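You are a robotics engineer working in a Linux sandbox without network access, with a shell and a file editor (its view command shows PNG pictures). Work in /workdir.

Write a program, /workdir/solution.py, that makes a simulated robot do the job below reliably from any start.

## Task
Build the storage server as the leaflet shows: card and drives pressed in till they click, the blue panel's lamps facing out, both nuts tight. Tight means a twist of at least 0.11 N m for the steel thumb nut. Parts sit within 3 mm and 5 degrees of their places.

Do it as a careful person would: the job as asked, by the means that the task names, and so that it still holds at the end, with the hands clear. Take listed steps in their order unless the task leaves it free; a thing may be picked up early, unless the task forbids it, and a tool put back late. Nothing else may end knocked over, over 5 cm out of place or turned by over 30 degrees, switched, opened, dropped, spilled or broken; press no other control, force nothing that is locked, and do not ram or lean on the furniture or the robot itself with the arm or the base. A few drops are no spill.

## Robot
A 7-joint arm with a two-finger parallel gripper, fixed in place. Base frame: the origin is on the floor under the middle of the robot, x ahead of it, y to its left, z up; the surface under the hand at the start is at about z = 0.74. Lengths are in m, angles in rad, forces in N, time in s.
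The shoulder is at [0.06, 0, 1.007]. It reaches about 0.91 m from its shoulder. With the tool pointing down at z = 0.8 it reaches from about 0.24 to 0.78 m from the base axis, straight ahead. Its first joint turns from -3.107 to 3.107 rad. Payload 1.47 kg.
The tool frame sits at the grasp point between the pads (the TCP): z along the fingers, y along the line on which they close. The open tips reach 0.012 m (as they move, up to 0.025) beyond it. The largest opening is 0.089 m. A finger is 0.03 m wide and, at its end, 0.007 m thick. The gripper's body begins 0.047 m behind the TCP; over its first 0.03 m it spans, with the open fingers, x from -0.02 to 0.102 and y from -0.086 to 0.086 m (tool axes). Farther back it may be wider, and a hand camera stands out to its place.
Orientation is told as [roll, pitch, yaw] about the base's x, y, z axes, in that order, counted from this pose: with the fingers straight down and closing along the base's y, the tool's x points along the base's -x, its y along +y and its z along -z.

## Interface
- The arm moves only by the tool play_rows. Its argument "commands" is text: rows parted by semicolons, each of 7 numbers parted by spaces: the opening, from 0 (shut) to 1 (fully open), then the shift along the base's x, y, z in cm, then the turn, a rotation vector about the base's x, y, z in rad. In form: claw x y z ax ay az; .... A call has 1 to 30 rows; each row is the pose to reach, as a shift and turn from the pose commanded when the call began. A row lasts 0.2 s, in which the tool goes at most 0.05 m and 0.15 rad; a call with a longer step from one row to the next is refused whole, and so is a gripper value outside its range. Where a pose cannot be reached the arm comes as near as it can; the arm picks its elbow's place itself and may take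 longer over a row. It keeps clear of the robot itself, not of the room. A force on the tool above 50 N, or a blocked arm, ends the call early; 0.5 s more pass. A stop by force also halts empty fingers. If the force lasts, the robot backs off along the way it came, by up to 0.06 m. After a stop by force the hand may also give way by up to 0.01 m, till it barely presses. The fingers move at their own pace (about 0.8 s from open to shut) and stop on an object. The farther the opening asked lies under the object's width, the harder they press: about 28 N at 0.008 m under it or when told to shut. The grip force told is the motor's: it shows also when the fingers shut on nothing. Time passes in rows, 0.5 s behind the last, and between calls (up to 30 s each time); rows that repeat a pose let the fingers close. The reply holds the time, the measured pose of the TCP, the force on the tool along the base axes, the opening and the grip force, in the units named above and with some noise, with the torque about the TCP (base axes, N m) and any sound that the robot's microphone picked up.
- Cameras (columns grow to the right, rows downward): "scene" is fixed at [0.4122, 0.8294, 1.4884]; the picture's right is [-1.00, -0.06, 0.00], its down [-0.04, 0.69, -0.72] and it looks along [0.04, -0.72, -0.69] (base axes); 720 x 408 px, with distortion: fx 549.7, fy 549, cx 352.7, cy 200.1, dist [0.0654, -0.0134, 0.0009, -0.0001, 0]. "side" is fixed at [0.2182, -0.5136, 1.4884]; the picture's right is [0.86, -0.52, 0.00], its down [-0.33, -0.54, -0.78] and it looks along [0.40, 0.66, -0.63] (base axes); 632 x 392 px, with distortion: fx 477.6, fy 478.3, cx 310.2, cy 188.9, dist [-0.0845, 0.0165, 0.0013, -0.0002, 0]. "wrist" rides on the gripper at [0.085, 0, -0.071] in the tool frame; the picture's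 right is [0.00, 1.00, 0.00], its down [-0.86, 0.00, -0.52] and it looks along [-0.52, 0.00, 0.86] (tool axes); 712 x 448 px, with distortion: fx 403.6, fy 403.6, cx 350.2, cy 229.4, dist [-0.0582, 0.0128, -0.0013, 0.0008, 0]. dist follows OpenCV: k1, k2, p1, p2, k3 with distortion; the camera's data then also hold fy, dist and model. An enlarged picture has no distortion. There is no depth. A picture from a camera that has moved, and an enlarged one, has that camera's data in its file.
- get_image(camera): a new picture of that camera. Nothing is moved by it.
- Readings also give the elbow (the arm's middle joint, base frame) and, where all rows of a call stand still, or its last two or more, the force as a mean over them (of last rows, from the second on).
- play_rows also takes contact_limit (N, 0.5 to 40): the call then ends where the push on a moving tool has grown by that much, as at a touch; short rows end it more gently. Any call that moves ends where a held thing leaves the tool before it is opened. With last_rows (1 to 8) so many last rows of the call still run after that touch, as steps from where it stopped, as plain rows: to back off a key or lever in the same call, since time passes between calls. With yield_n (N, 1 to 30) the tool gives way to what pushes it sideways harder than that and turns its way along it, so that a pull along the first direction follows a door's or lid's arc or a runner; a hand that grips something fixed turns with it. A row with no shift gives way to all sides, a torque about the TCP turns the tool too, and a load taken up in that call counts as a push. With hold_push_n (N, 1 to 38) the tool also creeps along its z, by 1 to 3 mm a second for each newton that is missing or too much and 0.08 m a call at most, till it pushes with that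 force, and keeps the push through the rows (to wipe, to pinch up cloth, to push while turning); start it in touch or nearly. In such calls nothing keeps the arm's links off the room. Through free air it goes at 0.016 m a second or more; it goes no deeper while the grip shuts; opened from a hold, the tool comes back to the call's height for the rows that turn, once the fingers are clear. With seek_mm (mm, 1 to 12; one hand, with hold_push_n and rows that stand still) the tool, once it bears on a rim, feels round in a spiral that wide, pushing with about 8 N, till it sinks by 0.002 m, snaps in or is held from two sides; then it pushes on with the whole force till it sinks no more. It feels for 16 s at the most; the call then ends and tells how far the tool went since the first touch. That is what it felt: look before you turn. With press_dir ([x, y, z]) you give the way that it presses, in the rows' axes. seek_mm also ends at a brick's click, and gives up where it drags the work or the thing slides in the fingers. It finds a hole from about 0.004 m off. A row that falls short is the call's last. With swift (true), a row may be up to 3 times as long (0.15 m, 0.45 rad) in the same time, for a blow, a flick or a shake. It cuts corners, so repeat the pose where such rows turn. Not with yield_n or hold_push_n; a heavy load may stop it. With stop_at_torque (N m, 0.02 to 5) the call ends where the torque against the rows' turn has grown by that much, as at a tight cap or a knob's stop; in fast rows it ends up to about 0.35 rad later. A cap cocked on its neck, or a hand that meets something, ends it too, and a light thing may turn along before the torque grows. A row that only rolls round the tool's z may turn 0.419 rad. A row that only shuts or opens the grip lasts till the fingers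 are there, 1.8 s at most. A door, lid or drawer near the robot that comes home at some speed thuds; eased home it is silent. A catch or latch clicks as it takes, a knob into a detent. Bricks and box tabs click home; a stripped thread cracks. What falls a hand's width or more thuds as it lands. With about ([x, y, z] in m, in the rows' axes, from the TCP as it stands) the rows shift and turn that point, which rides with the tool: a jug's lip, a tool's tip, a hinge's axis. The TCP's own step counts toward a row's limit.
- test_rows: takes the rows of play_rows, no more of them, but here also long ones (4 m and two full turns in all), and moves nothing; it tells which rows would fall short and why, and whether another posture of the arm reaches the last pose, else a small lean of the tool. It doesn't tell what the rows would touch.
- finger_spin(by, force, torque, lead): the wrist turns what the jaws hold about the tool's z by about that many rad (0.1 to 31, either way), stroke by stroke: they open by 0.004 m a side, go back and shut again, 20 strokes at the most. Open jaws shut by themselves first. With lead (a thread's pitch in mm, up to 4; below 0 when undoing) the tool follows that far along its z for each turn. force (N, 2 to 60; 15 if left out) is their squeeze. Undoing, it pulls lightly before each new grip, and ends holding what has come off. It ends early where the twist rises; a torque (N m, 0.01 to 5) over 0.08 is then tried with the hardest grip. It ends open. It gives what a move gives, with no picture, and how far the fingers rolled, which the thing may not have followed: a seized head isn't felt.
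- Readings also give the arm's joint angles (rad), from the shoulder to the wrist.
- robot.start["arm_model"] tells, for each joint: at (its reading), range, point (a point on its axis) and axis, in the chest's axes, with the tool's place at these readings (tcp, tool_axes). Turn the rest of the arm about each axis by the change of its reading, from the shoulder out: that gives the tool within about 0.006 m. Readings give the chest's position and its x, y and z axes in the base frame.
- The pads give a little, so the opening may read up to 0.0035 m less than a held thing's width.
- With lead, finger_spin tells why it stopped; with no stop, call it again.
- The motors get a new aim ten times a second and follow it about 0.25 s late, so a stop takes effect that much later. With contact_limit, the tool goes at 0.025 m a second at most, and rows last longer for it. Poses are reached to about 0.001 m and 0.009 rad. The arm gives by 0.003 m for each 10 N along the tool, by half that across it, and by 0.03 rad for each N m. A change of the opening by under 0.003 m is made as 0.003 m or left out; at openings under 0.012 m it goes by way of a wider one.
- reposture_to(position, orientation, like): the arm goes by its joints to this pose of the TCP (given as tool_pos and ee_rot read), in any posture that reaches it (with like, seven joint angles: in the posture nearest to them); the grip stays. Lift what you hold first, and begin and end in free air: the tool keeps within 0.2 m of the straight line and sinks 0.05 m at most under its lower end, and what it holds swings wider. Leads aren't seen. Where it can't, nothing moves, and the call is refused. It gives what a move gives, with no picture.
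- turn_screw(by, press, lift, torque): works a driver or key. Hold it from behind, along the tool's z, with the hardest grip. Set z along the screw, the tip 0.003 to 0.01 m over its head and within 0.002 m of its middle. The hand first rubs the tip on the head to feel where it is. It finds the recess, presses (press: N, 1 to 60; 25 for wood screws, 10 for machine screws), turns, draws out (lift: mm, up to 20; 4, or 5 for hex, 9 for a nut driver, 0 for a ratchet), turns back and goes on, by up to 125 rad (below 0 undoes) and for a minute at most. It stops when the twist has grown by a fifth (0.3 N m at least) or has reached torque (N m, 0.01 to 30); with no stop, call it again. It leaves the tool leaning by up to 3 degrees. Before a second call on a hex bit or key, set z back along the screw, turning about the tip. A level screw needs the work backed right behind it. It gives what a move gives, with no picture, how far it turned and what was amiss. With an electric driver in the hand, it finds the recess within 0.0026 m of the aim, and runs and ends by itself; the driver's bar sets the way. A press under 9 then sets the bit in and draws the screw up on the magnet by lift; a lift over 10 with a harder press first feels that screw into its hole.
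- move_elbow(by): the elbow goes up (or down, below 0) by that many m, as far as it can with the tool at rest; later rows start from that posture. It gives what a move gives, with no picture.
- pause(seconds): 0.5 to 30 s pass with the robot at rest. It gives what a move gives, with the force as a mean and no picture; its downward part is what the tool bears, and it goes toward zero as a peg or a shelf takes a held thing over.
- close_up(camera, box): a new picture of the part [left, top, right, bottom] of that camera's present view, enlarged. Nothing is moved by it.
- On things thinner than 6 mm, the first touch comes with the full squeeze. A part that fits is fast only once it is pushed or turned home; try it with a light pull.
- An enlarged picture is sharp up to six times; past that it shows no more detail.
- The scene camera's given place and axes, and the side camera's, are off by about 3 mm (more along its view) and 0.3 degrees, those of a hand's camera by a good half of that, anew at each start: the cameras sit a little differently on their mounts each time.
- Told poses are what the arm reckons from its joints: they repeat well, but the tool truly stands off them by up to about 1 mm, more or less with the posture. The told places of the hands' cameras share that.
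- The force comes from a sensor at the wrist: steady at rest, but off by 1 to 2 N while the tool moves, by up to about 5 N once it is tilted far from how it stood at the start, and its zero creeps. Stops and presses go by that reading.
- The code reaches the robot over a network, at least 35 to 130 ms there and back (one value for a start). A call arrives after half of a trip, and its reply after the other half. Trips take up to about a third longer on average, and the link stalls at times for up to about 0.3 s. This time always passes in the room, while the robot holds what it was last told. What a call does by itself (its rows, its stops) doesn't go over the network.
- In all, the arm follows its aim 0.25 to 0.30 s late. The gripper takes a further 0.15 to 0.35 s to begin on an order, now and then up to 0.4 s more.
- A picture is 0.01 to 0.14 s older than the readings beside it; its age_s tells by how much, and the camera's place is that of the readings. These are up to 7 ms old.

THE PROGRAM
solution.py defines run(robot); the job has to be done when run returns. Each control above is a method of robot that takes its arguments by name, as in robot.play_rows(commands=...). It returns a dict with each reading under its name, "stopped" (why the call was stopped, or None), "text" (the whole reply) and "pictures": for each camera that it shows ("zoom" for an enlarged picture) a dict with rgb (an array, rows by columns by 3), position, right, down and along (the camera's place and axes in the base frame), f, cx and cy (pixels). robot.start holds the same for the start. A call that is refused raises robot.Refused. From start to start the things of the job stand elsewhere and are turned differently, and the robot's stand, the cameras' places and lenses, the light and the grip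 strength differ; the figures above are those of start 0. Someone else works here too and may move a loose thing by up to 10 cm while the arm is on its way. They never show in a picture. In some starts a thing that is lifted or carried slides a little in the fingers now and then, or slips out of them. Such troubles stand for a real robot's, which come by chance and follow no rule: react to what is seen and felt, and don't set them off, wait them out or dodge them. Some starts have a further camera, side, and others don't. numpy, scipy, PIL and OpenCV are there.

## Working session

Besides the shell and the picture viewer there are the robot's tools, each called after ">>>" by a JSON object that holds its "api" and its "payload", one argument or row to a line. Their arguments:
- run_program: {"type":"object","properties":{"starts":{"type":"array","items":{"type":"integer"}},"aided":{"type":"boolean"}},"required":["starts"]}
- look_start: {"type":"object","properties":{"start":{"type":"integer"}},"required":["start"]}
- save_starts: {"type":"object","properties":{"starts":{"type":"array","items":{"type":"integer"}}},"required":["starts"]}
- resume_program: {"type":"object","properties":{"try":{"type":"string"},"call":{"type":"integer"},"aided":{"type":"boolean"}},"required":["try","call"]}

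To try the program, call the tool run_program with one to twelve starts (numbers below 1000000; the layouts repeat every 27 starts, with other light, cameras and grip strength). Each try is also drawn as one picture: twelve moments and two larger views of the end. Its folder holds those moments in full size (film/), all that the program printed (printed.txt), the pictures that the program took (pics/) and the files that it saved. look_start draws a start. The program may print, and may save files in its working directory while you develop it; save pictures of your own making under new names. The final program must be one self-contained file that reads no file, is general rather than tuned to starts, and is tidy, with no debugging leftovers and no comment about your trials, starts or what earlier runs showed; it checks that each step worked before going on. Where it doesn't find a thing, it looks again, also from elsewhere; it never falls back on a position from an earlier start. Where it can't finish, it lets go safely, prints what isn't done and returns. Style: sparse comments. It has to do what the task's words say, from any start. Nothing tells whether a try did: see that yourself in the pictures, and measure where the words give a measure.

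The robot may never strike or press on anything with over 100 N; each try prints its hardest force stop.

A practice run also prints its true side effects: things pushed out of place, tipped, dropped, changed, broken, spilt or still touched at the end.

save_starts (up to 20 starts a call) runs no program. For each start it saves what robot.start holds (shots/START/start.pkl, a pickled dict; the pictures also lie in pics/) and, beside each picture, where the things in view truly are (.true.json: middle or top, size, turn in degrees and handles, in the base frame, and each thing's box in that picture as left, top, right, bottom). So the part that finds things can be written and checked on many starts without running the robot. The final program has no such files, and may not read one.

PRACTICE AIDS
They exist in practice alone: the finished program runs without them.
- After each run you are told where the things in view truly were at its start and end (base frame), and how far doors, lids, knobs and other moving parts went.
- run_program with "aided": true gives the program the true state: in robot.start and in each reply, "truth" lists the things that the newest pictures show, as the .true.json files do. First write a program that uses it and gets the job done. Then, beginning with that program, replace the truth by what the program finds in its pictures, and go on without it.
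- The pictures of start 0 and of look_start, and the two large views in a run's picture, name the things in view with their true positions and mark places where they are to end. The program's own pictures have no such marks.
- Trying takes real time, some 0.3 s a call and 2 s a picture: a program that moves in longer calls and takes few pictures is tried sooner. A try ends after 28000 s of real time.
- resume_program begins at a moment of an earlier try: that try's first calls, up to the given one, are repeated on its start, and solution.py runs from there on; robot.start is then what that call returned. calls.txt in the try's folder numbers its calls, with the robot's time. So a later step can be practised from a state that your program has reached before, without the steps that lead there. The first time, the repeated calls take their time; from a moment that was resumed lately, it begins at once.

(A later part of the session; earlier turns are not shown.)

```bash
cd /workdir/s; cat c_shapes.py d_vision.py
```

```text
# ---------------------------------------------------------------- shapes of the things

def as_boxes(blocks):
    return np.array([np.sort(np.reshape(b[:6], (3, 2)), 1).T for b in blocks], float)


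def corners(box, margin=0.0):
    return np.array(list(itertools.product(*zip(box[0] - margin, box[1] + margin))))


class Shape:
    """Blocks (x0, x1, y0, y1, z0, z1, with a chamfer's width and height) and drawn outlines."""

    def __init__(self, blocks, outlines=(), step=3.0):
        self.boxes = as_boxes(blocks)
        self.size = np.abs(self.boxes).max((0, 1))
        edges = [(a, b) for loop in outlines for a, b in zip(loop, np.roll(loop, -1, 0))]
        for block, ((x0, y0, z0), (x1, y1, z1)) in zip(blocks, self.boxes):
            levels = [(0, z0), (0, z1 - block[7]), (block[6], z1)] if len(block) > 6 else [(0, z0), (0, z1)]
            rings = [np.array([(x0 + i, y0 + i, z), (x1 - i, y0 + i, z), (x1 - i, y1 - i, z), (x0 + i, y1 - i, z)])
                     for i, z in levels]
            edges += [(a, b) for ring in rings for a, b in zip(ring, np.roll(ring, -1, 0))]
            edges += list(zip(*rings[:2]))
        points, along = [], []
        for a, b in edges:
            n = max(1, round(norm(b - a) / step))
            points += [a + (b - a) * (k + 0.5) / n for k in range(n)]
            along += [(b - a) / norm(b - a)] * n
        self.points, self.along = np.array(points), np.array(along)
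        self.cores = self.boxes + np.array([[0.06, 0.06, 0.06], [-0.06, -0.06, -0.06]])
        self.cores[:, 1, 2] -= [block[7] if len(block) > 6 else 0 for block in blocks]

    def hides(self, points, eye):
        way = eye - points
        way[np.abs(way) < 1e-9] = 1e-9
        hidden = np.zeros(len(points), bool)
        for low, high in self.cores:
            a, b = (low - points) / way, (high - points) / way
            hidden |= np.maximum(np.minimum(a, b).max(1), 0) < np.minimum(np.maximum(a, b).min(1), 1)
        return hidden


def circle(x, y, z, r, n=16):
    a = np.arange(n) * 2 * np.pi / n
    return np.c_[x + r * np.cos(a), y + r * np.sin(a), np.full(n, z)]


def oblong(x, y0, y1, z):
    return np.array([(-x, y0, z), (x, y0, z), (x, y1, z), (-x, y1, z)], float)


def slab(length, thickness, top, bottom=0):
    return -length / 2, length / 2, -thickness / 2, thickness / 2, bottom, top


BAYS = (-36, -12, 12, 36)
STUDS = ((-60, -78), (60, 78))
POST_TOP, STUD_TOP, FLOOR = 124.3, 135, 12
STOCK = {'drive rack': [('fan', -47, 88, 0), ('screen', 47, 88, 0), ('card', 0, -102, 0)]
         + [('drive', x, -12, np.pi / 2) for x in (66, 22, -22, -66)],
         'panel rack': [(kind, 0, 37 * i - 55.5, 0) for i, kind in enumerate(('front panel', 'vented panel', 'side panel', 'side panel'))]}


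def guides(x, y, yaw, half, gap, lip, *rest):
    """The two channels that take a part's ends."""
    for s in (-1, 1):
        walls = [(s * half, s * (half + 3), -gap - 3, gap + 3)]
        for a, b, c, d in walls + [(s * (half - lip), s * (half + 1.8), t * gap, t * (gap + 3)) for t in (-1, 1)]:
            yield (x + c, x + d, y + a, y + b, *rest) if yaw else (x + a, x + b, y + c, y + d, *rest)


def rack_shape(kind, length, width, top):
    blocks = [slab(length, width, 7.5)]
    for part, x, y, yaw in STOCK[kind]:
        half, gap, _ = SHAPES[part].size
        blocks += [(x - 24, x + 24, y - 3.7, y + 3.7, 7.5, 14.5)] if part == 'card' else guides(x, y, yaw, half + 0.5, gap + 0.3, 8, 7.5, top)
    return Shape(blocks, step=4)


def frame_shape():
    blocks = [(*slab(134, 170, FLOOR), 0.6, 0.6), (-23.15, 23.15, -64.25, -55.95, FLOOR, 22.4)]
    for sx, sy in itertools.product((-1, 1), repeat=2):
        x, y, rest = 60 * sx, 78 * sy, (FLOOR, POST_TOP, 0.95, 2.1)
        blocks.append((x - 5, x + 5, y - 5, y + 5, *rest))
        for s in (-1, 1):
            blocks.append((x + 1.92 * s, x + 5 * s, y - 4 * sy, y - 10.5 * sy, *rest))
            blocks.append((x - 4 * sx, x - 10.5 * sx, y + 1.92 * s, y + 5 * s, *rest))
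    for x in BAYS:
        blocks += [(x - 4.75, x + 4.75, -41.45, 29.45, FLOOR, 15.75), (x - 1.3, x + 1.3, -34, 2, 15.75, 20.7)]
        blocks += guides(x, -6, np.pi / 2, 35.45, 5.1, 5, FLOOR, 52.4, 0.95, 2.1)
    for y, gap, top in ((47.1, 7.9, 42.4), (66.1, 1.87, 57.5)):
        blocks += guides(0, y, 0, 40.5, gap, 5, FLOOR, top, 0.95, 2.1)
    blocks += [(x - 2.3, x + 2.3, y - 2.3, y + 2.3, POST_TOP, STUD_TOP) for x, y in STUDS]
    return Shape(blocks, [oblong(21.15, -61.85, -58.35, 22.4), oblong(53.1, -66.8, 43.2, FLOOR + 0.1)])


def nut_shape():
    shape = Shape([slab(12, 12, 13.5)], [circle(0, 0, 14, 2.8, 12), circle(0, 0, 14, 8.3, 28), circle(0, 0, 0, 8.8, 28)])
    shape.points, shape.along = shape.points[:68], shape.along[:68]
    shape.boxes, shape.size = np.array([[(-9, -9, 0), (9, 9, 14)]], float), np.array([9, 9, 14.0])
    return shape


SHAPES = {
    'frame': frame_shape(),
    'fan': Shape([slab(80, 15, 80)]),
    'screen': Shape([slab(80, 3, 96)]),
    'card': Shape([slab(84, 1.6, 58, 8.5)]),
    'drive': Shape([(*slab(70, 9.5, 100), 0.3, 0.3)]),
    'front panel': Shape([slab(109, 3, 111)]),
    'vented panel': Shape([slab(109, 3, 111)]),
    'side panel': Shape([slab(145, 3, 111)]),
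    'comb': Shape([slab(100, 22, 15, 9.5)] + [(a, b, -11, 11, 0, 9.5) for a, b in
                                              ((-50, -41.5), (-30.5, -17.5), (-6.5, 6.5), (17.5, 30.5), (41.5, 50))]),
    'lid': Shape([slab(170, 134, 3), slab(89.2, 13.6, 27.5, 20), (-44.6, -32.6, -6.8, 6.8, 3, 20), (32.6, 44.6, -6.8, 6.8, 3, 20)],
                 [circle(y, -x, 3, 3.3, 8) for x, y in STUDS]),
    'nut': nut_shape(),
}
SHAPES.update({rack[0]: rack_shape(*rack) for rack in (('drive rack', 189, 254, 22.7), ('panel rack', 169, 145, 26.5))})


class Thing:
    """A thing on the bench, or one that stands in a holder: local is its pose in there."""

    def __init__(self, kind, local, holder=None):
        self.kind, self.shape, self.parts, self.holder = kind, SHAPES[kind], [], None
        self.attach(holder, local)

    def attach(self, holder, local):
        if self.holder:
            self.holder.parts.remove(self)
        self.holder, self.local = holder, local
        if holder:
            holder.parts.append(self)

    @property
    def T(self):
        return self.holder.T @ self.local if self.holder else self.local

    @T.setter
    def T(self, T):
        self.local = inv(self.holder.T) @ T if self.holder else T

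    def family(self):
        return [self] + self.parts


def make(kind, T):
    thing = Thing(kind, T)
    for part, x, y, yaw in STOCK.get(kind, ()):
        Thing(part, pose(x, y, 8, yaw), thing)
    return thing


# ---------------------------------------------------------------- pictures

CAMERA = np.array([[0, -0.856, -0.517, 85], [1, 0, 0, 0], [0, -0.517, 0.856, -70.5], [0, 0, 0, 1]])


def fingertip(opening):
    """How far the fingers reach past the TCP."""
    return np.sqrt(55 ** 2 - (opening / 2 - 9) ** 2) - 29.3


def hand_boxes(opening, top=-200):
    """Five boxes for the hand's body and camera, then those for the fingers."""
    w, tip = opening / 2, fingertip(opening)
    blocks = [(-28, 28, -52, 52, top, -46), (-38, 38, -52, 52, top, -85), (-57, 0, -17, 17, top, -82),
              (74, 110, -14, 14, top, -66), (0, 80, -6, 6, top, -88), (-15, 15, -w - 18, w + 18, top, tip - 40)]
    blocks += [(-7, 7, -w - out, w + out, top, tip - back) for out, back in ((30, 47), (42, 56), (53, 62))]
    for s in (-1, 1):
        blocks += [(-15, 15, s * w, s * (w + 7), top, tip), (-8, 8, s * w, s * (w + 14), top, tip - 9)]
    return as_boxes(blocks)


def twist(v):
    return pose(*v[:3]) @ turn(v[3:])


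class View:
    """An undistorted picture from the hand camera."""

    def __init__(self, picture, opening):
        f, fy = picture['f'], picture.get('fy', picture['f'])
        self.f, self.centre = f, np.array([picture['cx'], picture['cy']])
        lens = [np.array([[f, 0, self.centre[0]], [0, g, self.centre[1]], [0, 0, 1]]) for g in (fy, f)]
        self.rgb = cv2.undistort(picture['rgb'], lens[0], np.array(picture.get('dist', np.zeros(5)), float), None, lens[1])
        self.tone = cv2.GaussianBlur(np.sqrt(self.rgb.astype(np.float32) + 4) * 16, (0, 0), 0.6)
        u, _, v = np.linalg.svd(np.c_[picture['right'], picture['down'], picture['along']])
        self.told = pose(*1000 * np.array(picture['position']))
        self.told[:3, :3] = u @ v
        self.T = self.told
        self.clear = np.zeros(self.rgb.shape[:2], np.uint8)
        self.clear[4:-4, 4:-4] = 1
        for box in hand_boxes(opening, -62)[5:]:
            self.blank(self.clear, self.told @ inv(CAMERA), box, 3)
        self.colours = None

    def blank(self, mask, T, box, margin):
        outline = np.clip(self.project(apply(T, corners(box, margin))), -9999, 9999)
        cv2.fillConvexPoly(mask, cv2.convexHull(outline.astype(np.int32)), 0)

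    def pixel(self, points):
        return self.centre + self.f * points[..., :2] / np.maximum(points[..., 2:], 1e-3)

    def project(self, points):
        return self.pixel(apply(inv(self.T), points))

    def shows(self, uv, mask=None):
        uv = np.round(np.clip(uv, 0, np.array(self.clear.shape[::-1]) - 1)).astype(int)
        return (self.clear if mask is None else mask)[uv[..., 1], uv[..., 0]] > 0

    def sample(self, image, uv):
        uv = uv.astype(np.float32)
        return cv2.remap(image, uv[..., 0], uv[..., 1], cv2.INTER_LINEAR, borderMode=cv2.BORDER_REPLICATE)

    def colour(self):
        """Per pixel: redness, blueness and lightness as logarithms, the bench's grey being zero."""
        if self.colours is None:
            r, g, b = np.log(cv2.GaussianBlur(self.rgb.astype(np.float32), (0, 0), 0.8) + 8).transpose(2, 0, 1)
            c = np.dstack([r - g, b - g, (r + g + b) / 3])
            some = c[::4, ::4][self.clear[::4, ::4] > 0]
            grey = np.median(some, 0)
            for width in (3, 2, 1.5, 1, 1, 1):
                grey = some[(np.abs(some - grey) < width * np.array([0.04, 0.04, 0.25])).all(1)].mean(0)
            self.colours = c - grey
        return self.colours


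def edge_points(view, things, others):
    """Points on the edges of the things that the view shows, and the edges' normals in the picture."""
    points = np.concatenate([apply(t.T, t.shape.points) for t in things])
    along = np.concatenate([t.shape.along @ t.T[:3, :3].T for t in things])
    uv = view.project(points)
    tangent = view.project(points + along) - uv
    length = norm(tangent, axis=1)
    keep = np.flatnonzero(view.shows(uv) & (length * norm(points - view.T[:3, 3], axis=1) > 0.25 * view.f))
    for t in list(things) + list(others):
        local = inv(t.T)
        keep = keep[~t.shape.hides(apply(local, points[keep]), apply(local, view.T[:3, 3]))]
    return points[keep], tangent[keep][:, ::-1] * (1, -1) / length[keep, None]


def contrast(view, uv, normal, span):
    """The contrast across each edge point, for offsets of up to span pixels."""
    offsets = np.arange(-span - 1, span + 1.01, 0.5)
    line = uv[:, None] + normal[:, None] * offsets[:, None]
    tangent = normal[:, None, ::-1] * (1, -1)
    tone = sum(view.sample(view.tone, line + k * tangent) for k in (-2, -1, 0, 1, 2)) / 5
    return offsets[1:-1], norm(tone[:, 2:] - tone[:, :-2], axis=2) / np.sqrt(3)


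def nearest_edges(view, uv, normal, span):
    offsets, g = contrast(view, uv, normal, span)
    inner = g[:, 1:-1]
    merit = ((inner >= g[:, :-2]) & (inner > g[:, 2:]) & (inner > 1.2)) * inner / (inner + 4)
    k = (merit * np.exp(-0.5 * (offsets[1:-1] / (0.6 * span)) ** 2)).argmax(1)
    row = np.arange(len(uv))
    a, b, c = g[row, k], g[row, k + 1], g[row, k + 2]
    offset = offsets[k + 1] + np.clip(0.25 * (a - c) / np.minimum(a - 2 * b + c, -1e-6), -0.25, 0.25)
    return offset, merit[row, k]


def slopes(camera, f, T, points, normal):
    """Pixels along the normals per twist of the thing at T (six columns) and of the camera (six more)."""
    p = apply(inv(camera), points)
    g = f / p[:, 2:] * np.c_[normal, -(normal * p[:, :2]).sum(1) / p[:, 2]]
    local = g @ camera[:3, :3].T @ T[:3, :3]
    return np.c_[local, np.cross(apply(inv(T), points), local), -g, -np.cross(p, g)]


def robust_step(J, offset, weight, spread, moved=0.0):
    """Least squares that discounts stray edges; spread is how far each unknown may be from its first guess."""
    step, stiffness = np.zeros(J.shape[1]), 3 / np.square(spread)
    for _ in range(8):
        error = offset - J @ step
        w = weight / (1 + (error / max(0.4, np.median(np.abs(error[weight > 0])))) ** 2)
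        step = np.linalg.solve(J.T @ (J * w[:, None]) + np.diag(stiffness), J.T @ (w * offset) - stiffness * moved)
    return step


ON_BENCH = (20, 20, 0.01, 1e-5, 1e-5, 0.2)


def fit(view, thing, others, shift=8.0, swing=0.07, spread=ON_BENCH, whole=True):
    """Moves the thing's pose onto its edges in the view; returns how well they match, from 0 to 1."""
    things = thing.family() if whole else [thing]
    others = [t for t in others if t not in things]
    points, normal = edge_points(view, things, others)
    if len(points) < 20:
        return 0.0
    if shift:
        some = slice(None, None, 1 + len(points) // 500)
        J = slopes(view.T, view.f, thing.T, points[some], normal[some])[:, [0, 1, 5]]
        pitch = 1.0 / np.percentile(np.abs(J), 80, axis=0)
        axes = [np.linspace(-s, s, 2 * min(int(np.ceil(s / p)), 12) + 1) for s, p in zip((shift, shift, swing), pitch)]
        trials = np.stack(np.meshgrid(*axes), -1).reshape(-1, 3).astype(np.float32)
        span = int(min(60, np.ceil((np.abs(J) @ (shift, shift, swing)).max()) + 2))
        _, g = contrast(view, view.project(points[some]), normal[some], span)
        g = cv2.GaussianBlur(g / (g + 5), (0, 1), 1.2)
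        g -= 0.7 * cv2.blur(g, (13, 1))
        column = np.clip(2 * (J.astype(np.float32) @ trials.T + span + 0.75), 0, g.shape[1] - 1).astype(np.int16)
        across = J[:, :2] / np.maximum(norm(J[:, :2], axis=1, keepdims=True), 1e-6)
        rarity = (1 + ((across @ across.T) ** 8).sum(1)) ** -0.6
        x, y, yaw = trials[(rarity @ np.take_along_axis(g, column, 1)).argmax()]
        thing.T = thing.T @ pose(x, y, 0, yaw)
    moved = np.zeros(6)
    for span in (3, 2.5, 2, 2):
        points, normal = edge_points(view, things, others)
        if len(points) < 20:
            return 0.0
        offset, weight = nearest_edges(view, view.project(points), normal, span)
        if np.count_nonzero(weight) < 10:
            return 0.0
        J = slopes(view.T, view.f, thing.T, points, normal)[:, :6]
        step = robust_step(J, offset, weight, spread, moved)
        thing.T, moved = thing.T @ twist(step), moved + step
    return float(np.mean(weight * np.exp(-0.5 * ((offset - J @ step) / 0.7) ** 2)))


def calibrate(views, frame, others, mount):
    """The hand camera's true place on its mount, from views of the frame that differ by the last joint."""
    T, seen = frame.T, []
    for view in views:
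        view.T, frame.T = view.told @ twist(mount), T
        fit(view, frame, others, spread=(20, 20, 4, 0.006, 0.006, 0.2))
        points, normal = edge_points(view, [frame], [t for t in others if t is not frame])
        uv = view.project(points)
        offset, weight = nearest_edges(view, uv, normal, 2)
        seen.append((view, apply(inv(frame.T), points), uv + normal * offset[:, None], normal, weight))
    spread, moved = (20, 20, 0.01, 0.004, 0.004, 0.2, 3, 3, 30, 0.003, 0.003, 0.003), np.r_[np.zeros(6), mount]
    for _ in range(3):
        rows = []
        for view, local, uv, normal, weight in seen:
            view.T, points = view.told @ twist(moved[6:]), apply(T, local)
            offset = ((uv - view.project(points)) * normal).sum(1)
            rows.append(np.c_[slopes(view.T, view.f, T, points, normal), offset, weight / 10])
        rows = np.concatenate(rows)
        step = robust_step(rows[:, :12], rows[:, 12], rows[:, 13], spread, moved)
        T, moved = T @ twist(step[:6]), moved + step
    frame.T = T
    DEBUG('calibrate', np.round(moved * ([1] * 3 + [1e3] * 3 + [1] * 3 + [1e3] * 3), 1), np.median(np.abs(rows[:, 12])).round(2))
    return moved[6:]
```

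```bash
cd /workdir/s; cat e_search.py e2_fallen.py f_plan.py
```

```text
# ---------------------------------------------------------------- finding things

def like(colour, red, blue, width):
    return np.exp(-((colour[..., 0] - red) / width[0]) ** 2 - ((colour[..., 1] - blue) / width[1]) ** 2)


def ramp(value, low, high):
    return np.clip((value - low) / (high - low), 0, 1)


def pink(c):
    return like(c, 0.29, 0.11, (0.15, 0.1))


def slate(c):
    return like(c, -0.03, 0.085, (0.07, 0.06)) * ramp(c[..., 2], -0.05, -0.2)


def dark(c):
    return np.maximum(slate(c), np.maximum(ramp(c[..., 2], -0.45, -0.7) * (c[..., 0] < 0.12), c[..., 0] < -0.15))


def red(c):
    return ramp(c[..., 0], 0.5, 0.8) * (c[..., 1] > -0.25)


def bare(c):
    return (np.abs(c[..., 0]) < 0.08) & (np.abs(c[..., 1] + 0.015) < 0.065) & (np.abs(c[..., 2] + 0.1) < 0.42)


PAINT = {'drive rack': (pink, 8), 'panel rack': (pink, 8), 'frame': (dark, 12), 'lid': (slate, 3), 'comb': (red, 15)}


def grid(centre, half, cell):
    steps = np.arange(-half, half + 0.1, cell)
    return np.dstack(np.meshgrid(centre[0] + steps, centre[1] + steps))


def from_above(view, xy, z, mask=None):
    """The view's colours on a level grid, and where it shows that grid."""
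    uv = view.project(np.dstack([xy, np.full(xy.shape[:2], z)]))
    return view.sample(view.colour(), uv), view.shows(uv, mask)


def best_view(views, thing):
    points = np.concatenate([apply(t.T, t.shape.points[::5]) for t in thing.family()])
    return max(views, key=lambda v: v.shows(v.project(points)).mean() - norm(v.T[:2, 3] - thing.T[:2, 3]) / 2000)


def oblong_candidates(kind, views, centre, half, bench, count=4):
    """Poses at which an oblong of the kind's size and colour stands out."""
    (test, height), size, cell = PAINT[kind], SHAPES[kind].size, 3.0
    xy = grid(centre, half, cell)
    layers = [from_above(view, xy, bench + height) for view in views]
    marks = [test(c) * seen for c, seen in layers]
    paint = np.max(marks, 0) if test is pink else sum(marks) / np.maximum(sum(seen for _, seen in layers), 1)
    paint = paint.astype(np.float32)
    best, yaws = np.full(paint.shape, -1.0), np.zeros(paint.shape)
    reach = int(norm(size[:2] + 14) / cell) + 1
    around = grid((0, 0), reach * cell, cell)
    for yaw in rad(np.arange(0, 180, 4)):
        depth = (size[:2] - np.abs(around @ pose(yaw=yaw)[:2, :2])).min(2)
        inside = ramp(depth, -1.5, 1.5) * np.where(depth < 14, 1, 0.3)
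        outside = ramp(depth, 1.5, -1.5) * (depth > -12)
        kernel = (inside / inside.sum() - outside / outside.sum()).astype(np.float32)
        score = cv2.filter2D(paint, -1, kernel, borderType=cv2.BORDER_CONSTANT)
        yaws[score > best], best = yaw, np.maximum(best, score)
    for _ in range(count):
        i = np.unravel_index(best.argmax(), best.shape)
        if best[i] < 0.15:
            break
        yield pose(*xy[i], bench, yaws[i]), best[i]
        best[norm(xy - xy[i], axis=2) < 60] = -1


def find_oblong(thing, views, others, centre, half, bench):
    """Puts the thing where it fits best; returns how sure that is."""
    flips = {'panel rack': (0, 1, 2, 3), 'drive rack': (0, 2), 'frame': (0, 2)}.get(thing.kind, (0,))
    full = {'comb': 0.8, 'lid': 0.6}.get(thing.kind, 0.4)
    found = [(0.0, thing.T)]
    for T, merit in oblong_candidates(thing.kind, views, centre, half, bench):
        if any(t.holder is None and t is not thing and norm(t.T[:2, 3] - T[:2, 3]) < 25 for t in others):
            continue
        for flip in flips:
            thing.T = T @ pose(yaw=flip * np.pi / 2)
            view = best_view(views, thing)
            match = fit(view, thing, others, 11, 0.09) * min(1, merit / full)
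            for part in thing.parts:
                if part.kind == 'front panel':
                    face = apply(part.T, [[(x, 0, z) for x in range(-45, 46, 10) for z in (70, 85, 105)]])
                    match *= 0.6 + 0.4 * min(1, 2 * (view.sample(view.colour(), view.project(face))[..., 1] > 0.2).mean())
            found.append((match, thing.T))
    found.sort(key=lambda entry: -entry[0])
    DEBUG(thing.kind, [round(float(f[0]), 2) for f in found[:4]])
    match, thing.T = found[0]
    return match


def nut_candidates(views, others, centre, half, bench):
    """Places where a dark hole shows in a pale ring on the bare bench, the likeliest first."""
    xy, around = grid(centre, half, 1.25), grid((0, 0), 10, 1.25)
    r, sector = norm(around, axis=2), (np.arctan2(around[..., 1], around[..., 0]) * 3 / np.pi).round() % 6
    found = []
    for view in views:
        colour, seen = from_above(view, xy, bench + 14)
        mean = lambda image, mask: cv2.filter2D(np.ascontiguousarray(image, np.float32), -1, (mask / mask.sum()).astype(np.float32))
        ring = np.min([mean(colour[..., 2], (r > 4.5) & (r < 7) & (sector == k)) for k in range(6)], 0)
        score = (ring - mean(colour[..., 2], r < 1.9)) * (ring > -0.35) * seen
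        score *= mean(np.abs(colour[..., :2]).max(2), r < 7) < 0.12
        peaks = np.argwhere((score == cv2.dilate(score, np.ones((9, 9)))) & (score > 0.2))
        for i in sorted(map(tuple, peaks), key=lambda i: -score[i])[:12]:
            nut = Thing('nut', pose(*xy[i], bench))
            if any(t.holder is None and (np.abs(apply(inv(t.T), nut.T[:3, 3])[:2]) < t.shape.size[:2] + 5).all() for t in others):
                continue
            near = circle(*xy[i], bench, 22, 24)
            shown = view.shows(view.project(near))
            for t in others:
                shown &= ~t.shape.hides(apply(inv(t.T), near), apply(inv(t.T), view.T[:3, 3]))
            clear = (bare(view.sample(view.colour(), view.project(near)[None])[0]) | ~shown).mean()
            found.append((fit(view, nut, others, 2, 0) * clear * min(1, score[i] / 0.45), nut.T))
    places = []
    for merit, T in sorted(found, key=lambda entry: -entry[0]):
        if merit > 0.3 and all(norm(T[:2, 3] - Q[:2, 3]) > 14 for _, Q in places):
            places.append((merit, T))
    return places


# ---------------------------------------------------------------- finding a part that has fallen

def unit(v):
    return v / np.maximum(norm(v, axis=-1, keepdims=True), 1e-9)


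def straight_edges(view):
    """The picture's straight edges as pairs of rays, and a map of how strong and how directed its edges are."""
    r, g, b = view.tone.transpose(2, 0, 1)
    found = [cv2.createLineSegmentDetector(scale=1).detect(np.clip(c, 0, 255).astype(np.uint8))[0] for c in (1.4 * g - 50, r - b + 128)]
    ends = np.concatenate([f for f in found if f is not None]).reshape(-1, 2, 2)
    ends = ends[(norm(ends[:, 0] - ends[:, 1], axis=1) > 14) & view.shows(ends).all(1)]
    gx, gy = (cv2.Sobel(view.tone, -1, *d) / 8 for d in ((1, 0), (0, 1)))
    tensor = np.dstack([(gx * gx - gy * gy).mean(2), (2 * gx * gy).mean(2)])
    tensor /= norm(tensor, axis=2, keepdims=True) + 5
    return np.dstack([(ends - view.centre) / view.f, np.ones((len(ends), 2))]) @ view.T[:3, :3].T, tensor


def depth_in(points, things):
    """How near the points are to the things; below 0 inside them."""
    gap = np.full(len(points), 99.0)
    for t in things:
        local = apply(inv(t.T), points)
        near = (np.abs(local) < t.shape.size + 5).all(1)
        d = np.maximum(t.shape.boxes[:, None, 0] - local[near], local[near] - t.shape.boxes[:, None, 1])
        gap[near] = np.minimum(gap[near], d.max(2).min(0))
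    return gap


def stray_lines(views, things, centre, half, bench):
    """Straight edges in space that several views agree on and that no known thing accounts for."""
    edges, share, lines = [straight_edges(view) for view in views], np.linspace(0.08, 0.92, 7)[:, None], []
    for a, b in itertools.permutations(range(len(views)), 2):
        rays, other, base = edges[a][0], edges[b][0], views[b].T[:3, 3] - views[a].T[:3, 3]
        planes = unit(np.cross(other[:, 0], other[:, 1]))
        ends = views[a].T[:3, 3] + rays[:, None] * ((planes @ base)[:, None] / np.einsum('iek,jk->ije', rays, planes + 1e-9))[..., None]
        good = ((np.abs(ends[..., 2] - bench - 88) < 91) & (norm(ends[..., :2] - centre[:2], axis=3) < half)).all(2)
        i, j = np.nonzero(good & (np.abs(unit(np.cross(rays[:, 0], rays[:, 1])) @ planes.T) < 0.99))
        points = ends[i, j, None, 0] * (1 - share) + ends[i, j, None, 1] * share
        if not len(points):
            continue
        support = []
        for view, (_, tensor) in zip(views, edges):
            uv = view.project(points)
            x, y = unit(uv[:, -1] - uv[:, 0]).T
            agree = (view.sample(tensor, uv) * np.c_[y * y - x * x, -2 * x * y][:, None]).sum(2)
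            support.append(np.where(view.shows(uv), agree, 0.2).mean(1))
        support = np.array(support)
        merit = np.sort(np.delete(support, [a, b], 0), 0)[-2:].mean(0) * 0.7 + support.mean(0) * 0.3
        good = (support[b] > 0.45) & (merit > 0.55)
        lines += [(m, (a, k), e) for m, k, e in zip(merit[good], i[good], ends[i, j][good])]
    best = {source: (merit, ends) for merit, source, ends in sorted(lines, key=lambda line: line[0])}
    kept, taken = [], np.full((1, 3), 1e6)
    for merit, (p, q) in sorted(best.values(), key=lambda line: -line[0] ** 3 * norm(line[1][0] - line[1][1])):
        points = np.linspace(p, q, int(norm(p - q) / 3) + 2)
        fresh = norm(points[:, None] - taken, axis=2).min(1) > 2.5
        if norm(p - q) < 180 and fresh.mean() > 0.4 and (depth_in(points, things) > 2).mean() > 0.5:
            kept.append((p, q))
            taken = np.r_[taken, points[fresh]]
    return np.reshape(kept[:90], (-1, 2, 3))


def box_guesses(lines, size, count):
    """Poses for the middle of a box of that size which lay its edges along the lines, the likeliest first."""
    long, middle, thin = np.argsort(-size)
    points = np.concatenate([np.linspace(p, q, int(norm(p - q) / 6) + 2) for p, q in lines])
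    along = np.concatenate([[unit(p - q)] * (int(norm(p - q) / 6) + 2) for p, q in lines])
    guesses = []
    for p, q in lines[:40]:
        u, towards = unit(q - p), lines.mean(1) - p
        across = towards - np.outer(towards @ u, u)
        level = unit(np.cross(u, UP))
        flat = np.abs((unit(lines[:, 1] - lines[:, 0]) * unit(np.cross(u, across))).sum(1)) < 0.12
        ways = np.r_[unit(across[flat & (np.abs(norm(across, axis=1) - 12 - size[long] / 2) < size[long] / 2)]), [level, -level, np.cross(u, level)]]
        for w, (a, b) in itertools.product(ways, ((long, middle), (middle, long)) if size[middle] > 30 else ((long, middle), (long, thin))):
            if norm(q - p) < size[a] + 8 and norm(w) > 0.5:
                axes = np.zeros((3, 3))
                axes[:, a], axes[:, b] = u, w
                axes[:, 3 - a - b] = np.cross(axes[:, (4 - a - b) % 3], axes[:, (5 - a - b) % 3])
                for start, side in itertools.product((p + u * (size[a] / 2 - 1), q - u * (size[a] / 2 - 1)), (-1, 1)):
                    guesses.append(np.c_[axes, start + w * size[b] / 2 + side * axes[:, 3 - a - b] * size[3 - a - b] / 2])
    guesses, merits = np.array(guesses, np.float32), []
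    for some in np.array_split(guesses, 1 + len(guesses) // 500):
        out = np.abs((points - some[:, None, :, 3]) @ some[:, :, :3]) - size / 2
        parallel = np.abs(along @ some[:, :, :3]) > 0.97
        off = np.where(parallel, np.maximum(out, 0), out)
        merits += list(((np.exp(-(off ** 2).sum(2) / 20) + 0.15 * (np.abs(out.max(2)) < 2.5)) * parallel.any(2)).sum(1))
    chosen = []
    for k in np.argsort(merits)[::-1][:600]:
        T = np.r_[guesses[k], [[0, 0, 0, 1]]].astype(float)
        if len(chosen) < count and all(norm((T - Q)[:3, 3]) > 4 or np.abs(np.diag(T.T @ Q)[:3]).min() < 0.997 for Q in chosen):
            chosen.append(T)
    return chosen


def fit_freely(views, thing, others, spans=(6, 4, 3, 2)):
    """Moves the thing any way onto its edges in all the views; returns how well they match."""
    for span in spans:
        rows = [np.zeros((0, 8))]
        for view in views:
            points, normal = edge_points(view, [thing], others)
            if len(points):
                offset, weight = nearest_edges(view, view.project(points), normal, span)
                rows.append(np.c_[slopes(view.T, view.f, thing.T, points, normal)[:, :6], offset, weight])
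        rows = np.concatenate(rows)
        if np.count_nonzero(rows[:, 7]) < 25 * len(views):
            return 0.0
        step = robust_step(rows[:, :6], rows[:, 6], rows[:, 7], (3, 3, 3, 0.05, 0.05, 0.05))
        thing.T = thing.T @ twist(step)
    return float(np.mean(rows[:, 7] * np.exp(-0.5 * ((rows[:, 6] - rows[:, :6] @ step) / 0.7) ** 2)))

# ---------------------------------------------------------------- planning

class Slot(NamedTuple):
    """A part's place in the frame. It enters its guides at the height mouth, and the fingertips stay above lowest."""
    kind: str
    x: float
    y: float
    yaw: float
    seat: float
    mouth: float
    lowest: float = 0.0

    def at(self, z):
        return pose(self.x, self.y, z, self.yaw)

    @property
    def release(self):
        """The height at which the part is let go."""
        return max(self.seat, self.lowest - SHAPES[self.kind].size[2] + GRIPS[self.kind][1])


SLOTS = [Slot('fan', 0, 47.1, 0, FLOOR, 42.4),
         Slot('screen', 0, 66.1, 0, FLOOR, 57.5, lowest=94),
         Slot('card', 0, -60.1, 0, 14.3, 23),
         *[Slot('drive', x, -6, np.pi / 2, 15.8, 52.4) for x in BAYS],
         Slot('comb', 0, -6, 0, 106.5, 115.8, lowest=117.3),
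         Slot('front panel', 0, -78, 0, FLOOR, POST_TOP),
         Slot('vented panel', 0, 78, 0, FLOOR, POST_TOP, lowest=110),
         *[Slot('side panel', x, 0, np.pi / 2, FLOOR, POST_TOP, lowest=123) for x in (-60, 60)],
         Slot('lid', 0, 0, np.pi / 2, POST_TOP, STUD_TOP),
         *[Slot('nut', x, y, 0, POST_TOP + 2.7, STUD_TOP) for x, y in STUDS]]

# width between the fingers, and how far below the top the fingertips go
GRIPS = {'fan': (15, 32), 'screen': (3, 24), 'card': (1.6, 12), 'drive': (9.5, 32), 'comb': (22, 10),
         'front panel': (3, 32), 'vented panel': (3, 24), 'side panel': (3, 26), 'lid': (13.6, 21), 'nut': (18, 12)}
EITHER_WAY = ('comb', 'side panel', 'lid')
HOVER = 15


def upright(kind, depth=None):
    """The tool's two poses, in the part's own axes, for a grip from straight above."""
    width, usual = GRIPS[kind]
    return [pose(0, 0, SHAPES[kind].size[2] - (depth or usual) + fingertip(width), yaw) @ DOWN for yaw in (0, np.pi)]


def slanted(yaw, tilt):
    """A grip on a nut with the tool tilted about the line on which the fingers close."""
    x = 11 * np.clip(tilt / rad(45), -1, 1)
    beyond = (5 - (15 - abs(x)) * np.sin(abs(tilt))) / np.cos(tilt)
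    return pose(0, 0, 7, yaw) @ DOWN @ turn([0, -tilt, 0]) @ pose(-x, 0, beyond - fingertip(18))


def backed(T, distance):
    return T @ pose(z=-distance)


def clearance(T, boxes, things):
    """The gap between boxes at T and the things, by separating axes; below 0 they overlap."""
    gap, reach = 50.0, norm(np.abs(boxes).max((0, 1)))
    for t in things:
        Q, other = inv(T) @ t.T, t.shape.boxes
        if norm(Q[:3, 3]) < reach + norm(t.shape.size):
            axes = np.r_[np.eye(3), Q[:3, :3].T, np.cross(np.eye(3)[:, None], Q[:3, :3].T).reshape(9, 3)]
            axes = axes[norm(axes, axis=1) > 0.05]
            axes = (axes / norm(axes, axis=1, keepdims=True)).T
            apart = np.abs((apply(Q, other.mean(1)) @ axes)[:, None] - boxes.mean(1) @ axes)
            extent = (np.ptp(other, axis=1) @ np.abs(Q[:3, :3].T @ axes))[:, None] + np.ptp(boxes, axis=1) @ np.abs(axes)
            gap = min(gap, (apart - extent / 2).max(2).min())
    return gap


def awkwardness(T, opening, things, way=25):
    """How ill the pose suits the arm: out of reach, at the last joint's stop, or close to things."""
    reach = min(slack(T), slack(backed(T, way)), slack(raised(T, way)))
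    hand = hand_boxes(opening)
    gap = clearance(T, hand, things)
    if T[2, 2] > -0.99 and gap > 0:
        for Q in [backed(T, 21)] + [raised(backed(T, 42), z) for z in range(0, 130, 25)]:
            gap = min(gap, clearance(Q, hand, things) - 2)
    return (100 * max(0, 4 - reach) + max(0, 15 - reach) + 300 * max(0, 0.2 - spin_room(T)) + 4 * max(0, 1.2 - spin_room(T))
            + 30 * max(0, 4 - gap) + max(0, 12 - gap))


def nut_grips(nut, things, tilts=(0, 15, 30, 40, 48)):
    """Grips on the nut with their costs, the best first; slanted ones only where needed."""
    options = []
    for tilt in rad(tilts):
        for yaw, side in itertools.product(rad(np.arange(0, 360, 15)), (1, -1) if tilt else (1,)):
            grip = slanted(yaw, side * tilt)
            options.append((awkwardness(nut.T @ grip, 32, things) + (tilt > 0) * 14 + 5 * tilt, grip))
        options.sort(key=lambda option: option[0])
        if options[0][0] < 20:
            break
    return options


class Floorplan:
    """Which spots of the bench are bare, and which are taken by things that aren't part of the job."""
    CELL = 2.5

    def __init__(self, views, things, centre, bench):
        self.xy = grid(centre, 560, self.CELL)
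        votes = looks = 0
        for view in views:
            mask = view.clear.copy()
            for t in things:
                for box in t.shape.boxes:
                    view.blank(mask, t.T, box, 8)
            colour, seen = from_above(view, self.xy, bench, mask)
            votes, looks = votes + bare(colour) * seen, looks + seen
        self.foreign = cv2.morphologyEx((2 * votes < looks).astype(np.uint8), cv2.MORPH_OPEN, np.ones((3, 3))) > 0
        self.unseen = looks == 0
        for t in things:
            self.unseen &= ~self.cover(t, 30)
        # foreign things are taken to rise steeply from their outlines
        self.relief = bench + np.minimum(4 * cv2.distanceTransform(self.foreign.astype(np.uint8), cv2.DIST_L2, 3), 300)

    def intrusion(self, T, opening):
        """How deep the hand at T may be in foreign things."""
        points = apply(T, np.concatenate([corners(box) for box in hand_boxes(opening, -120)]))
        column, row = np.clip((points[:, :2] - self.xy[0, 0]) / self.CELL, 0, len(self.xy) - 1).astype(int).T
        return max(0, (self.relief[row, column] - points[:, 2]).max())

    def cover(self, thing, margin, shift=(0, 0, 0)):
        """The spots under the thing and, with a shift, all that it slides over."""
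        outline = apply(thing.T, corners(np.array([-thing.shape.size, thing.shape.size]), margin))
        cells = (np.r_[outline, outline + shift][:, :2] - self.xy[0, 0]) / self.CELL
        mask = np.zeros(self.foreign.shape, np.uint8)
        return cv2.fillConvexPoly(mask, cv2.convexHull(np.round(cells).astype(np.int32)), 1) > 0

    def shift(self, holder, tips, fixed, loose, keep_off=False):
        """The cheapest slide after which the fingertips reach all tips upright, and the loose things in its way."""
        def reaches(shift):
            return all(slack(pose(*(p + shift + 25 * UP)) @ DOWN) > 9 for p in apply(holder.T, tips))

        if reaches(0):
            return np.zeros(3), []
        taken, here = self.foreign | keep_off, self.cover(holder, 4)
        for t in fixed:
            taken = taken | self.cover(t, 4)
        options = []
        for angle in bearing(holder.T[:3, 3]) + rad(np.arange(100, 261, 5)):
            way = np.array([np.cos(angle), np.sin(angle), 0])
            length = next((s for s in range(6, 180, 3) if reaches(s * way)), None)
            if length:
                swept = self.cover(holder, 4, length * way) & ~here
                blockers = [t for t in loose if (swept & self.cover(t, 5)).any()]
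                cost = length + 40 * len(blockers) + 15 * (swept & taken).sum() + 40 * (length > 45)
                options.append((cost, length * way, blockers))
        if not options:
            raise Trouble('the %s is out of reach' % holder.kind)
        DEBUG('shift', holder.kind, [(round(o[0]), o[1].round(), len(o[2])) for o in sorted(options, key=lambda option: option[0])[:1]])
        return min(options, key=lambda option: option[0])[1:]

    def spots(self, thing, others, keep_off):
        """Free places for the thing, the nearest first."""
        taken = self.foreign | self.unseen | keep_off
        for t in others:
            taken = taken | self.cover(t, 0 if not t.parts and t.kind != 'frame' else 50 if thing.kind == 'nut' else 20)
        r = norm(self.xy - SHOULDER[:2], axis=2)
        around, found = grid((0, 0), 140, self.CELL), []
        for swing in rad([0] if thing.kind == 'nut' else np.arange(-75, 91, 15)):
            yaw = yaw_of(thing.T) + swing
            outline = (np.abs(around @ pose(yaw=yaw)[:2, :2]) < thing.shape.size[:2] + 16).all(2)
            crowd = cv2.filter2D(taken.astype(np.float32), -1, outline.astype(np.float32), borderType=cv2.BORDER_REPLICATE)
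            for p in self.xy[::4, ::4][((crowd < 0.5) & (r > 330) & (r < 660))[::4, ::4]]:
                found.append((norm(p - thing.T[:2, 3]) + 30 * abs(swing), *p, yaw))
        return [pose(x, y, thing.T[2, 3], yaw) for _, x, y, yaw in sorted(found)]
```

```bash
cd /workdir/s; sed -n 1,330p g_build.py
```

```text
# ---------------------------------------------------------------- the job

SURVEY = [[(400, -22), (620, -32), (620, 0), (620, 32), (400, 22)],
          [(720, 16), (720, -16), (560, -58), (400, 0), (560, 58)],
          [(500, 90), (500, 125), (500, -90), (500, -125)]]
SURE = {'drive rack': 0.34, 'panel rack': 0.38, 'frame': 0.36, 'lid': 0.4, 'comb': 0.45, 'nut': 0.42}
NUDGES = 1.2 * np.array([(1, 0), (-1, 0), (0, 1), (0, -1), (2, 0), (-2, 0), (1, 1), (-1, -1), (1, -1), (-1, 1), (3, 0), (-3, 0)])
NEAR = (20, 20, 0.7, 0.003, 0.003, 0.2)


class Builder:
    def __init__(self, robot):
        self.robot, self.arm = robot, Arm(robot)
        self.bench, self.mount = 740.0, np.zeros(6)
        self.roots, self.held, self.grip, self.origins = [], None, None, {}
        self.frame = self.floorplan = None
        scene = robot.start['pictures']['scene']
        eye, along = 1000 * np.array(scene['position']), np.array(scene['along'])
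        self.heading = bearing(eye + along * (self.bench - eye[2]) / along[2])

    def things(self, but=None):
        return [t for root in self.roots for t in root.family() if t is not but]

    def loose(self):
        return [t for t in self.roots if t.kind in ('lid', 'comb', 'nut')]

    def holders(self):
        return [t for t in self.roots if t.kind in ('frame', 'drive rack', 'panel rack')]

    # moving

    def move(self, T):
        """False if the hand met something on the way."""
        tip = inv(self.grip)[:3, 3] if self.held else (0, 0, 25)
        arrived = self.arm.travel(T, self.bench + 175, tip)
        self.check_hold()
        if not arrived and norm(self.arm.at[:3, 3] - T[:3, 3]) > 2:
            DEBUG('## move stopped', self.arm.at[:3, 3].round(), T[:3, 3].round())
            self.arm.line(raised(self.arm.aim, 6))
            return False
        return True

    def straighten(self, always=False):
        """With an empty hand: brings the elbow back up if it has wandered off."""
        arm = self.arm
        if always or abs(arm.reply['joint angles'][2]) > 0.5:
            p = arm.aim[:3, 3]
            p = polar(np.clip(radius(p), 400, 560), bearing(p), max(p[2], self.bench + 290))
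            T = pose(*p, bearing(p) + np.clip(tilt_and_spin(arm.aim)[1], 0.6, 2 * np.pi - 0.6)) @ DOWN
            if always:
                arm.line(pose(*(p - arm.aim[:3, 3])) @ arm.aim)
                T = pose(*polar(450, self.heading, p[2]), self.heading + np.pi) @ DOWN
            else:
                self.move(T)
            try:
                arm.unfold(T)
            except self.robot.Refused:
                pass

    def check_hold(self):
        if self.held and self.arm.width < 0.45 * GRIPS[self.held.kind][0]:
            thing, self.held = self.held, None
            thing.T = self.arm.at @ inv(self.grip)
            raise Dropped(thing)

    def touch(self, T, top):
        """Feels with the shut fingertips, from above T, for a surface expected at the height top; returns its height."""
        arm, tip = self.arm, fingertip(0)
        T = raised(T, top + tip - T[2, 3])
        arm.line(raised(T, max(8, arm.aim[2, 3] - T[2, 3])), contact_limit=8)
        arm.grip(0)
        arm.line(raised(T, -5), step=2.5, contact_limit=3)
        return arm.at[2, 3] - tip

    # looking

    def view(self):
        reply = self.robot.get_image(camera='wrist')
        view = View(reply['pictures']['wrist'], self.arm.width)
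        if self.held:
            self.held.T = self.arm.at @ inv(self.grip)
            for box in self.held.shape.boxes:
                view.blank(view.clear, self.held.T, box + [(0, 0, -8), (0, 0, 0)], 1.5)
        view.T = view.told @ twist(self.mount)
        return view

    def overhead(self, r, az, height=490):
        """A view straight down from that place."""
        if not self.held:
            self.arm.opening = 89
        T = turn(0.543 * outward(az)) @ pose(yaw=az + np.pi) @ DOWN
        self.move(pose(*polar(r, az, self.bench + height)) @ T @ pose(*-CAMERA[:3, 3]))
        return self.view()

    def search(self, thing, views, centre, half):
        others = [t for t in self.things() if t not in thing.family()]
        before = thing.T
        if thing.kind == 'nut':
            found = nut_candidates(views, others, centre, half, self.bench)
            DEBUG('nuts', [(round(float(m), 2), T[:2, 3].round()) for m, T in found[:3]])
            match, thing.T = found[0] if found else (0, before)
        else:
            match = find_oblong(thing, views, others, centre, half, self.bench)
        if match < SURE[thing.kind]:
            thing.T = before
        return match >= SURE[thing.kind]

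    def survey(self):
        missing = [make(kind, pose()) for kind in ('drive rack', 'panel rack', 'lid', 'frame', 'comb', 'nut', 'nut')]
        views, centre = [], polar(520, self.heading, self.bench)
        for number, places in enumerate(SURVEY):
            views += [self.overhead(r, self.heading + rad(az)) for r, az in places]
            for thing in list(missing):
                if self.search(thing, views, centre, 600 + 300 * (number == 2)):
                    missing.remove(thing)
                    self.roots.append(thing)
            if not missing or (number and all(t.kind == 'nut' for t in missing)):
                break
        else:
            raise Trouble('the %s is not to be found' % missing[0].kind)
        self.frame = next(t for t in self.roots if t.kind == 'frame')
        self.floorplan = Floorplan(views, self.things(), self.frame.T[:3, 3] * (0.85, 0.85, 1), self.bench)

    def find_again(self, thing):
        """Looks for a thing that isn't where it was: first from above its old place, then from all round."""
        print('looking for the', thing.kind)
        p, views = thing.T[:3, 3], []
        r, az = np.clip(radius(p), 380, 720), bearing(p)
        rounds = [([(r - 40, az)], p, 260), ([(r, az - 0.17), (r, az + 0.17)], p, 300)]
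        rounds += [([(r, self.heading + rad(az)) for r, az in places], polar(520, self.heading, 0), 600) for places in SURVEY[:2]]
        for places, centre, half in rounds:
            views += [self.overhead(*place) for place in places]
            if self.search(thing, views, centre, half):
                DEBUG('found again', thing.kind, (thing.T[:3, 3] - p).round())
                return
        raise Trouble('the %s is not to be found' % thing.kind)

    def level(self, thing, point):
        """Stands the thing flat on the bench, with that point of it staying where it was seen."""
        T = pose(z=self.bench, yaw=yaw_of(thing.T))
        thing.T = pose(*(apply(thing.T, point) - apply(T, point))[:2]) @ T

    def sight(self, root, point, view=None):
        """Measures from where the hand is how the thing stands; False if it isn't there."""
        view, before = view or self.view(), root.T
        small = root.kind in ('nut', 'comb', 'lid')
        match = fit(view, root, self.things(self.held), 8, 0 if root.kind == 'nut' else 0.06, ON_BENCH if small else NEAR)
        DEBUG('  sight', root.kind, round(match, 2), (root.T[:3, 3] - before[:3, 3]).round(1), (1e3 * rotvec(inv(before) @ root.T)).round())
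        if match < 0.22:
            root.T = before
            return False
        self.level(root, point)
        return True

    def calibrate(self):
        """Finds the hand camera's true place and the bench's true height."""
        arm, frame = self.arm, self.frame
        for _ in range(3):
            p = apply(frame.T, (0, 0, 220))
            T = leaned(pose(*p, bearing(p) + np.pi) @ DOWN, p, 12)
            self.move(T)
            if self.sight(frame, (0, 0, 60)):
                break
            self.find_again(frame)
        views = []
        for spin in (-2.1, 0, 2.1):
            try:
                arm.unfold(T @ pose(yaw=spin))
            except self.robot.Refused:
                self.move(T @ pose(yaw=spin))
            views.append(self.view())
        self.mount = calibrate(views, frame, self.things(), self.mount)
        post = min((apply(frame.T, (x, -y, POST_TOP)) for x, y in STUDS), key=radius)
        T = pose(*post, bearing(post) + np.pi) @ DOWN
        arm.opening = 12
        self.move(raised(T, 45))
        rise = self.touch(T, post[2]) - post[2]
        arm.line(raised(arm.aim, 20))
        DEBUG('bench rise', rise)
        self.bench += rise
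        for root in self.roots:
            self.level(root, (0, 0, 0))
        self.mount = calibrate(views, frame, self.things(), self.mount)
        self.level(frame, (0, 0, 60))
        self.origins = {holder: holder.T[:3, 3] for holder in self.holders()}

    # gripping

    def take_hold(self, thing, options, width=None, depth=None):
        """Shuts the fingers on the thing, with the best of the grips that options gives for where it turns out to be."""
        arm, root = self.arm, thing.holder or thing
        width, depth = width or GRIPS[thing.kind][0], depth or GRIPS[thing.kind][1]
        blocked = []

        def cost(option):
            T = thing.T @ option[1]
            again = sum(np.exp(-(norm(rotvec(T @ inv(Q))) / 0.6) ** 2) for Q in blocked)
            return option[0] + 40 * again + (T[2, 2] > -0.99) * self.floorplan.intrusion(T, width + 14)

        for _ in range(8):
            self.straighten()
            grip = min(options(), key=cost)[1]
            T = thing.T @ grip
            arm.opening = min(89, width + 14)
            above = backed(T, depth + 30) @ (pose(25, 0, -70) if thing.kind == 'lid' and not thing.holder else pose())
            arrived = self.move(leaned(above, above[:3, 3]))
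            if not self.sight(root, apply(inv(root.T) @ T, (0, 0, 20))):
                self.find_again(root)
                continue
            if not arrived:
                blocked.append(T)
            if not arrived or norm((thing.T @ grip - T)[:3, 3]) > 6:
                continue
            T = thing.T @ grip
            arm.line(backed(T, depth + 3))
            there = arm.line(backed(T, 2), step=5, contact_limit=6)
            if there:
                arm.settle(T)
                arm.grip(0)
                DEBUG(' grip', thing.kind, round(arm.width, 1), arm.reply['grasp_force'], (inv(T) @ arm.at)[:3, 3].round(1), (1e3 * rotvec(inv(T) @ arm.at)).round(), arm.force, 'slack', round(slack(T)), np.round(arm.reply['joint angles'], 2)[[2, 6]])
                if -min(3.6, 0.55 * width) < arm.width - width < 2.5:
                    error = inv(T) @ arm.at
                    return grip @ twist([error[0, 3], 0, error[2, 3], 0, rotvec(error)[1], 0])
                arm.grip(min(89, width + 14))
            print('missed the', thing.kind)
            blocked.append(T)
            arm.line(backed(arm.aim, depth + 5))
        raise Trouble('the %s cannot be gripped' % thing.kind)

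    def rated(self, thing, grips, opening):
        return [(awkwardness(thing.T @ grip, opening, self.things(thing)), grip) for grip in grips]

    def pick(self, thing, options):
        self.grip = self.take_hold(thing, options)
        if thing.holder:
            thing.attach(None, thing.T)
        else:
            self.roots.remove(thing)
        self.held = thing
        self.arm.line(raised(self.arm.aim, 22), step=8)
        self.check_hold()

    def let_go(self, kind):
        arm, (width, depth) = self.arm, GRIPS[kind]
        self.held = None
        arm.grip(max(width + (4 if kind == 'drive' else 5.5), 12.5))
        arm.line(backed(arm.aim, depth + 4), step=12)

    def park(self, thing, keep_off):
        """Sets a loose thing down on a free spot, where it is easy to take from above."""
        arm, others = self.arm, self.things(thing)
        opening = GRIPS[thing.kind][0] + 14
        spots = self.floorplan.spots(thing, [t for t in self.roots if t is not thing], keep_off)
        if not spots:
            raise Trouble('there is no room for the %s' % thing.kind)
        self.pick(thing, lambda: nut_grips(thing, others) if thing.kind == 'nut' else self.rated(thing, upright(thing.kind), opening))
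        options = []
        for rank, spot in enumerate(spots[:400:5]):
            for yaw in rad(np.arange(0, 360, 45 if thing.kind == 'nut' else 180)):
                T = spot @ pose(yaw=yaw)
                options.append((awkwardness(T @ self.grip, opening, others) + rank / 10, T))
            if min(cost for cost, _ in options) < 4 + rank / 10:
                break
        spot = min(options, key=lambda option: option[0])[1]
        DEBUG('park', thing.kind, spot[:2, 3].round())
        self.move(raised(spot @ self.grip, 25))
        arm.line(raised(spot @ self.grip, -3), step=4, contact_limit=3)
        self.check_hold()
        self.let_go(thing.kind)
        thing.T = spot
        self.roots.append(thing)

    # sliding the holders into reach

    def fingertips(self, holder):
        """The highest points, in the holder's axes, at which the fingertips will have to stand upright."""
        if holder is not self.frame:
            return [apply(t.local, (0, 0, t.shape.size[2] + 3)) for t in holder.parts]
        return [apply(s.at(s.mouth + HOVER), (0, 0, SHAPES[s.kind].size[2] - GRIPS[s.kind][1]))
                for s in SLOTS[len(holder.parts):]]

    def plan_shifts(self):
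        """For each holder: its slide, the loose things in the way, and the spots that it slides over."""
        plans, keep_off = {}, False
        for holder in sorted(self.holders(), key=lambda t: t is self.frame):
            tips = self.fingertips(holder)
            if tips:
                fixed = [t for t in self.holders() if t is not holder]
                shift, blockers = self.floorplan.shift(holder, tips, fixed, self.loose(), keep_off)
                plans[holder] = shift, blockers, self.floorplan.cover(holder, 4, shift)
                keep_off = keep_off | plans[holder][2]
        return plans, keep_off

    def in_reach(self, holder, margin=4):
        return all(slack(pose(*(p + 25 * UP)) @ DOWN) > margin for p in apply(holder.T, np.reshape(self.fingertips(holder), (-1, 3))))

    def bring_into_reach(self, holder):
        for _ in range(8):
            if self.in_reach(holder):
                return
            p = holder.T[:3, 3]
            view = self.overhead(radius(p) - 130, bearing(p), 430)
            for thing in self.loose():
                if view.shows(view.project(thing.T[:3, 3])) and norm(thing.T[:2, 3] - p[:2]) < 260:
                    if not self.sight(thing, (0, 0, 0), view):
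                        self.find_again(thing)
            plans, keep_off = self.plan_shifts()
            shift, blockers, _ = plans[holder]
            for thing in blockers:
                self.park(thing, keep_off)
            self.slide(holder, holder.T[:3, 3] + shift)
        raise Trouble('the %s stays out of reach' % holder.kind)

    def slide(self, holder, goal):
        """Slides a holder over the bench, by its drive bays, its lid's handle or the nearest part in it."""
        arm = self.arm
        if holder.parts:
            handles = [t for t in holder.parts if t.kind in ('drive', 'lid') or 'panel' in t.kind]
            if holder is self.frame:
                handles = [t for t in handles if t.kind == 'lid'] or handles
            if not handles:
                raise Trouble('the %s cannot be slid' % holder.kind)
            handle = min(handles, key=lambda t: radius(t.T[:3, 3]))
            width, depth = GRIPS[handle.kind][0], 20 if handle.kind == 'lid' else 28
            grips = upright(handle.kind, depth)
        else:
            handle, width, depth = holder, 76.9, 21
            grips = [pose(0, -6, 52.4 - depth + fingertip(width), yaw) @ DOWN for yaw in (0, np.pi)]
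        self.take_hold(handle, lambda: self.rated(handle, grips, width + 12), width, depth)
```

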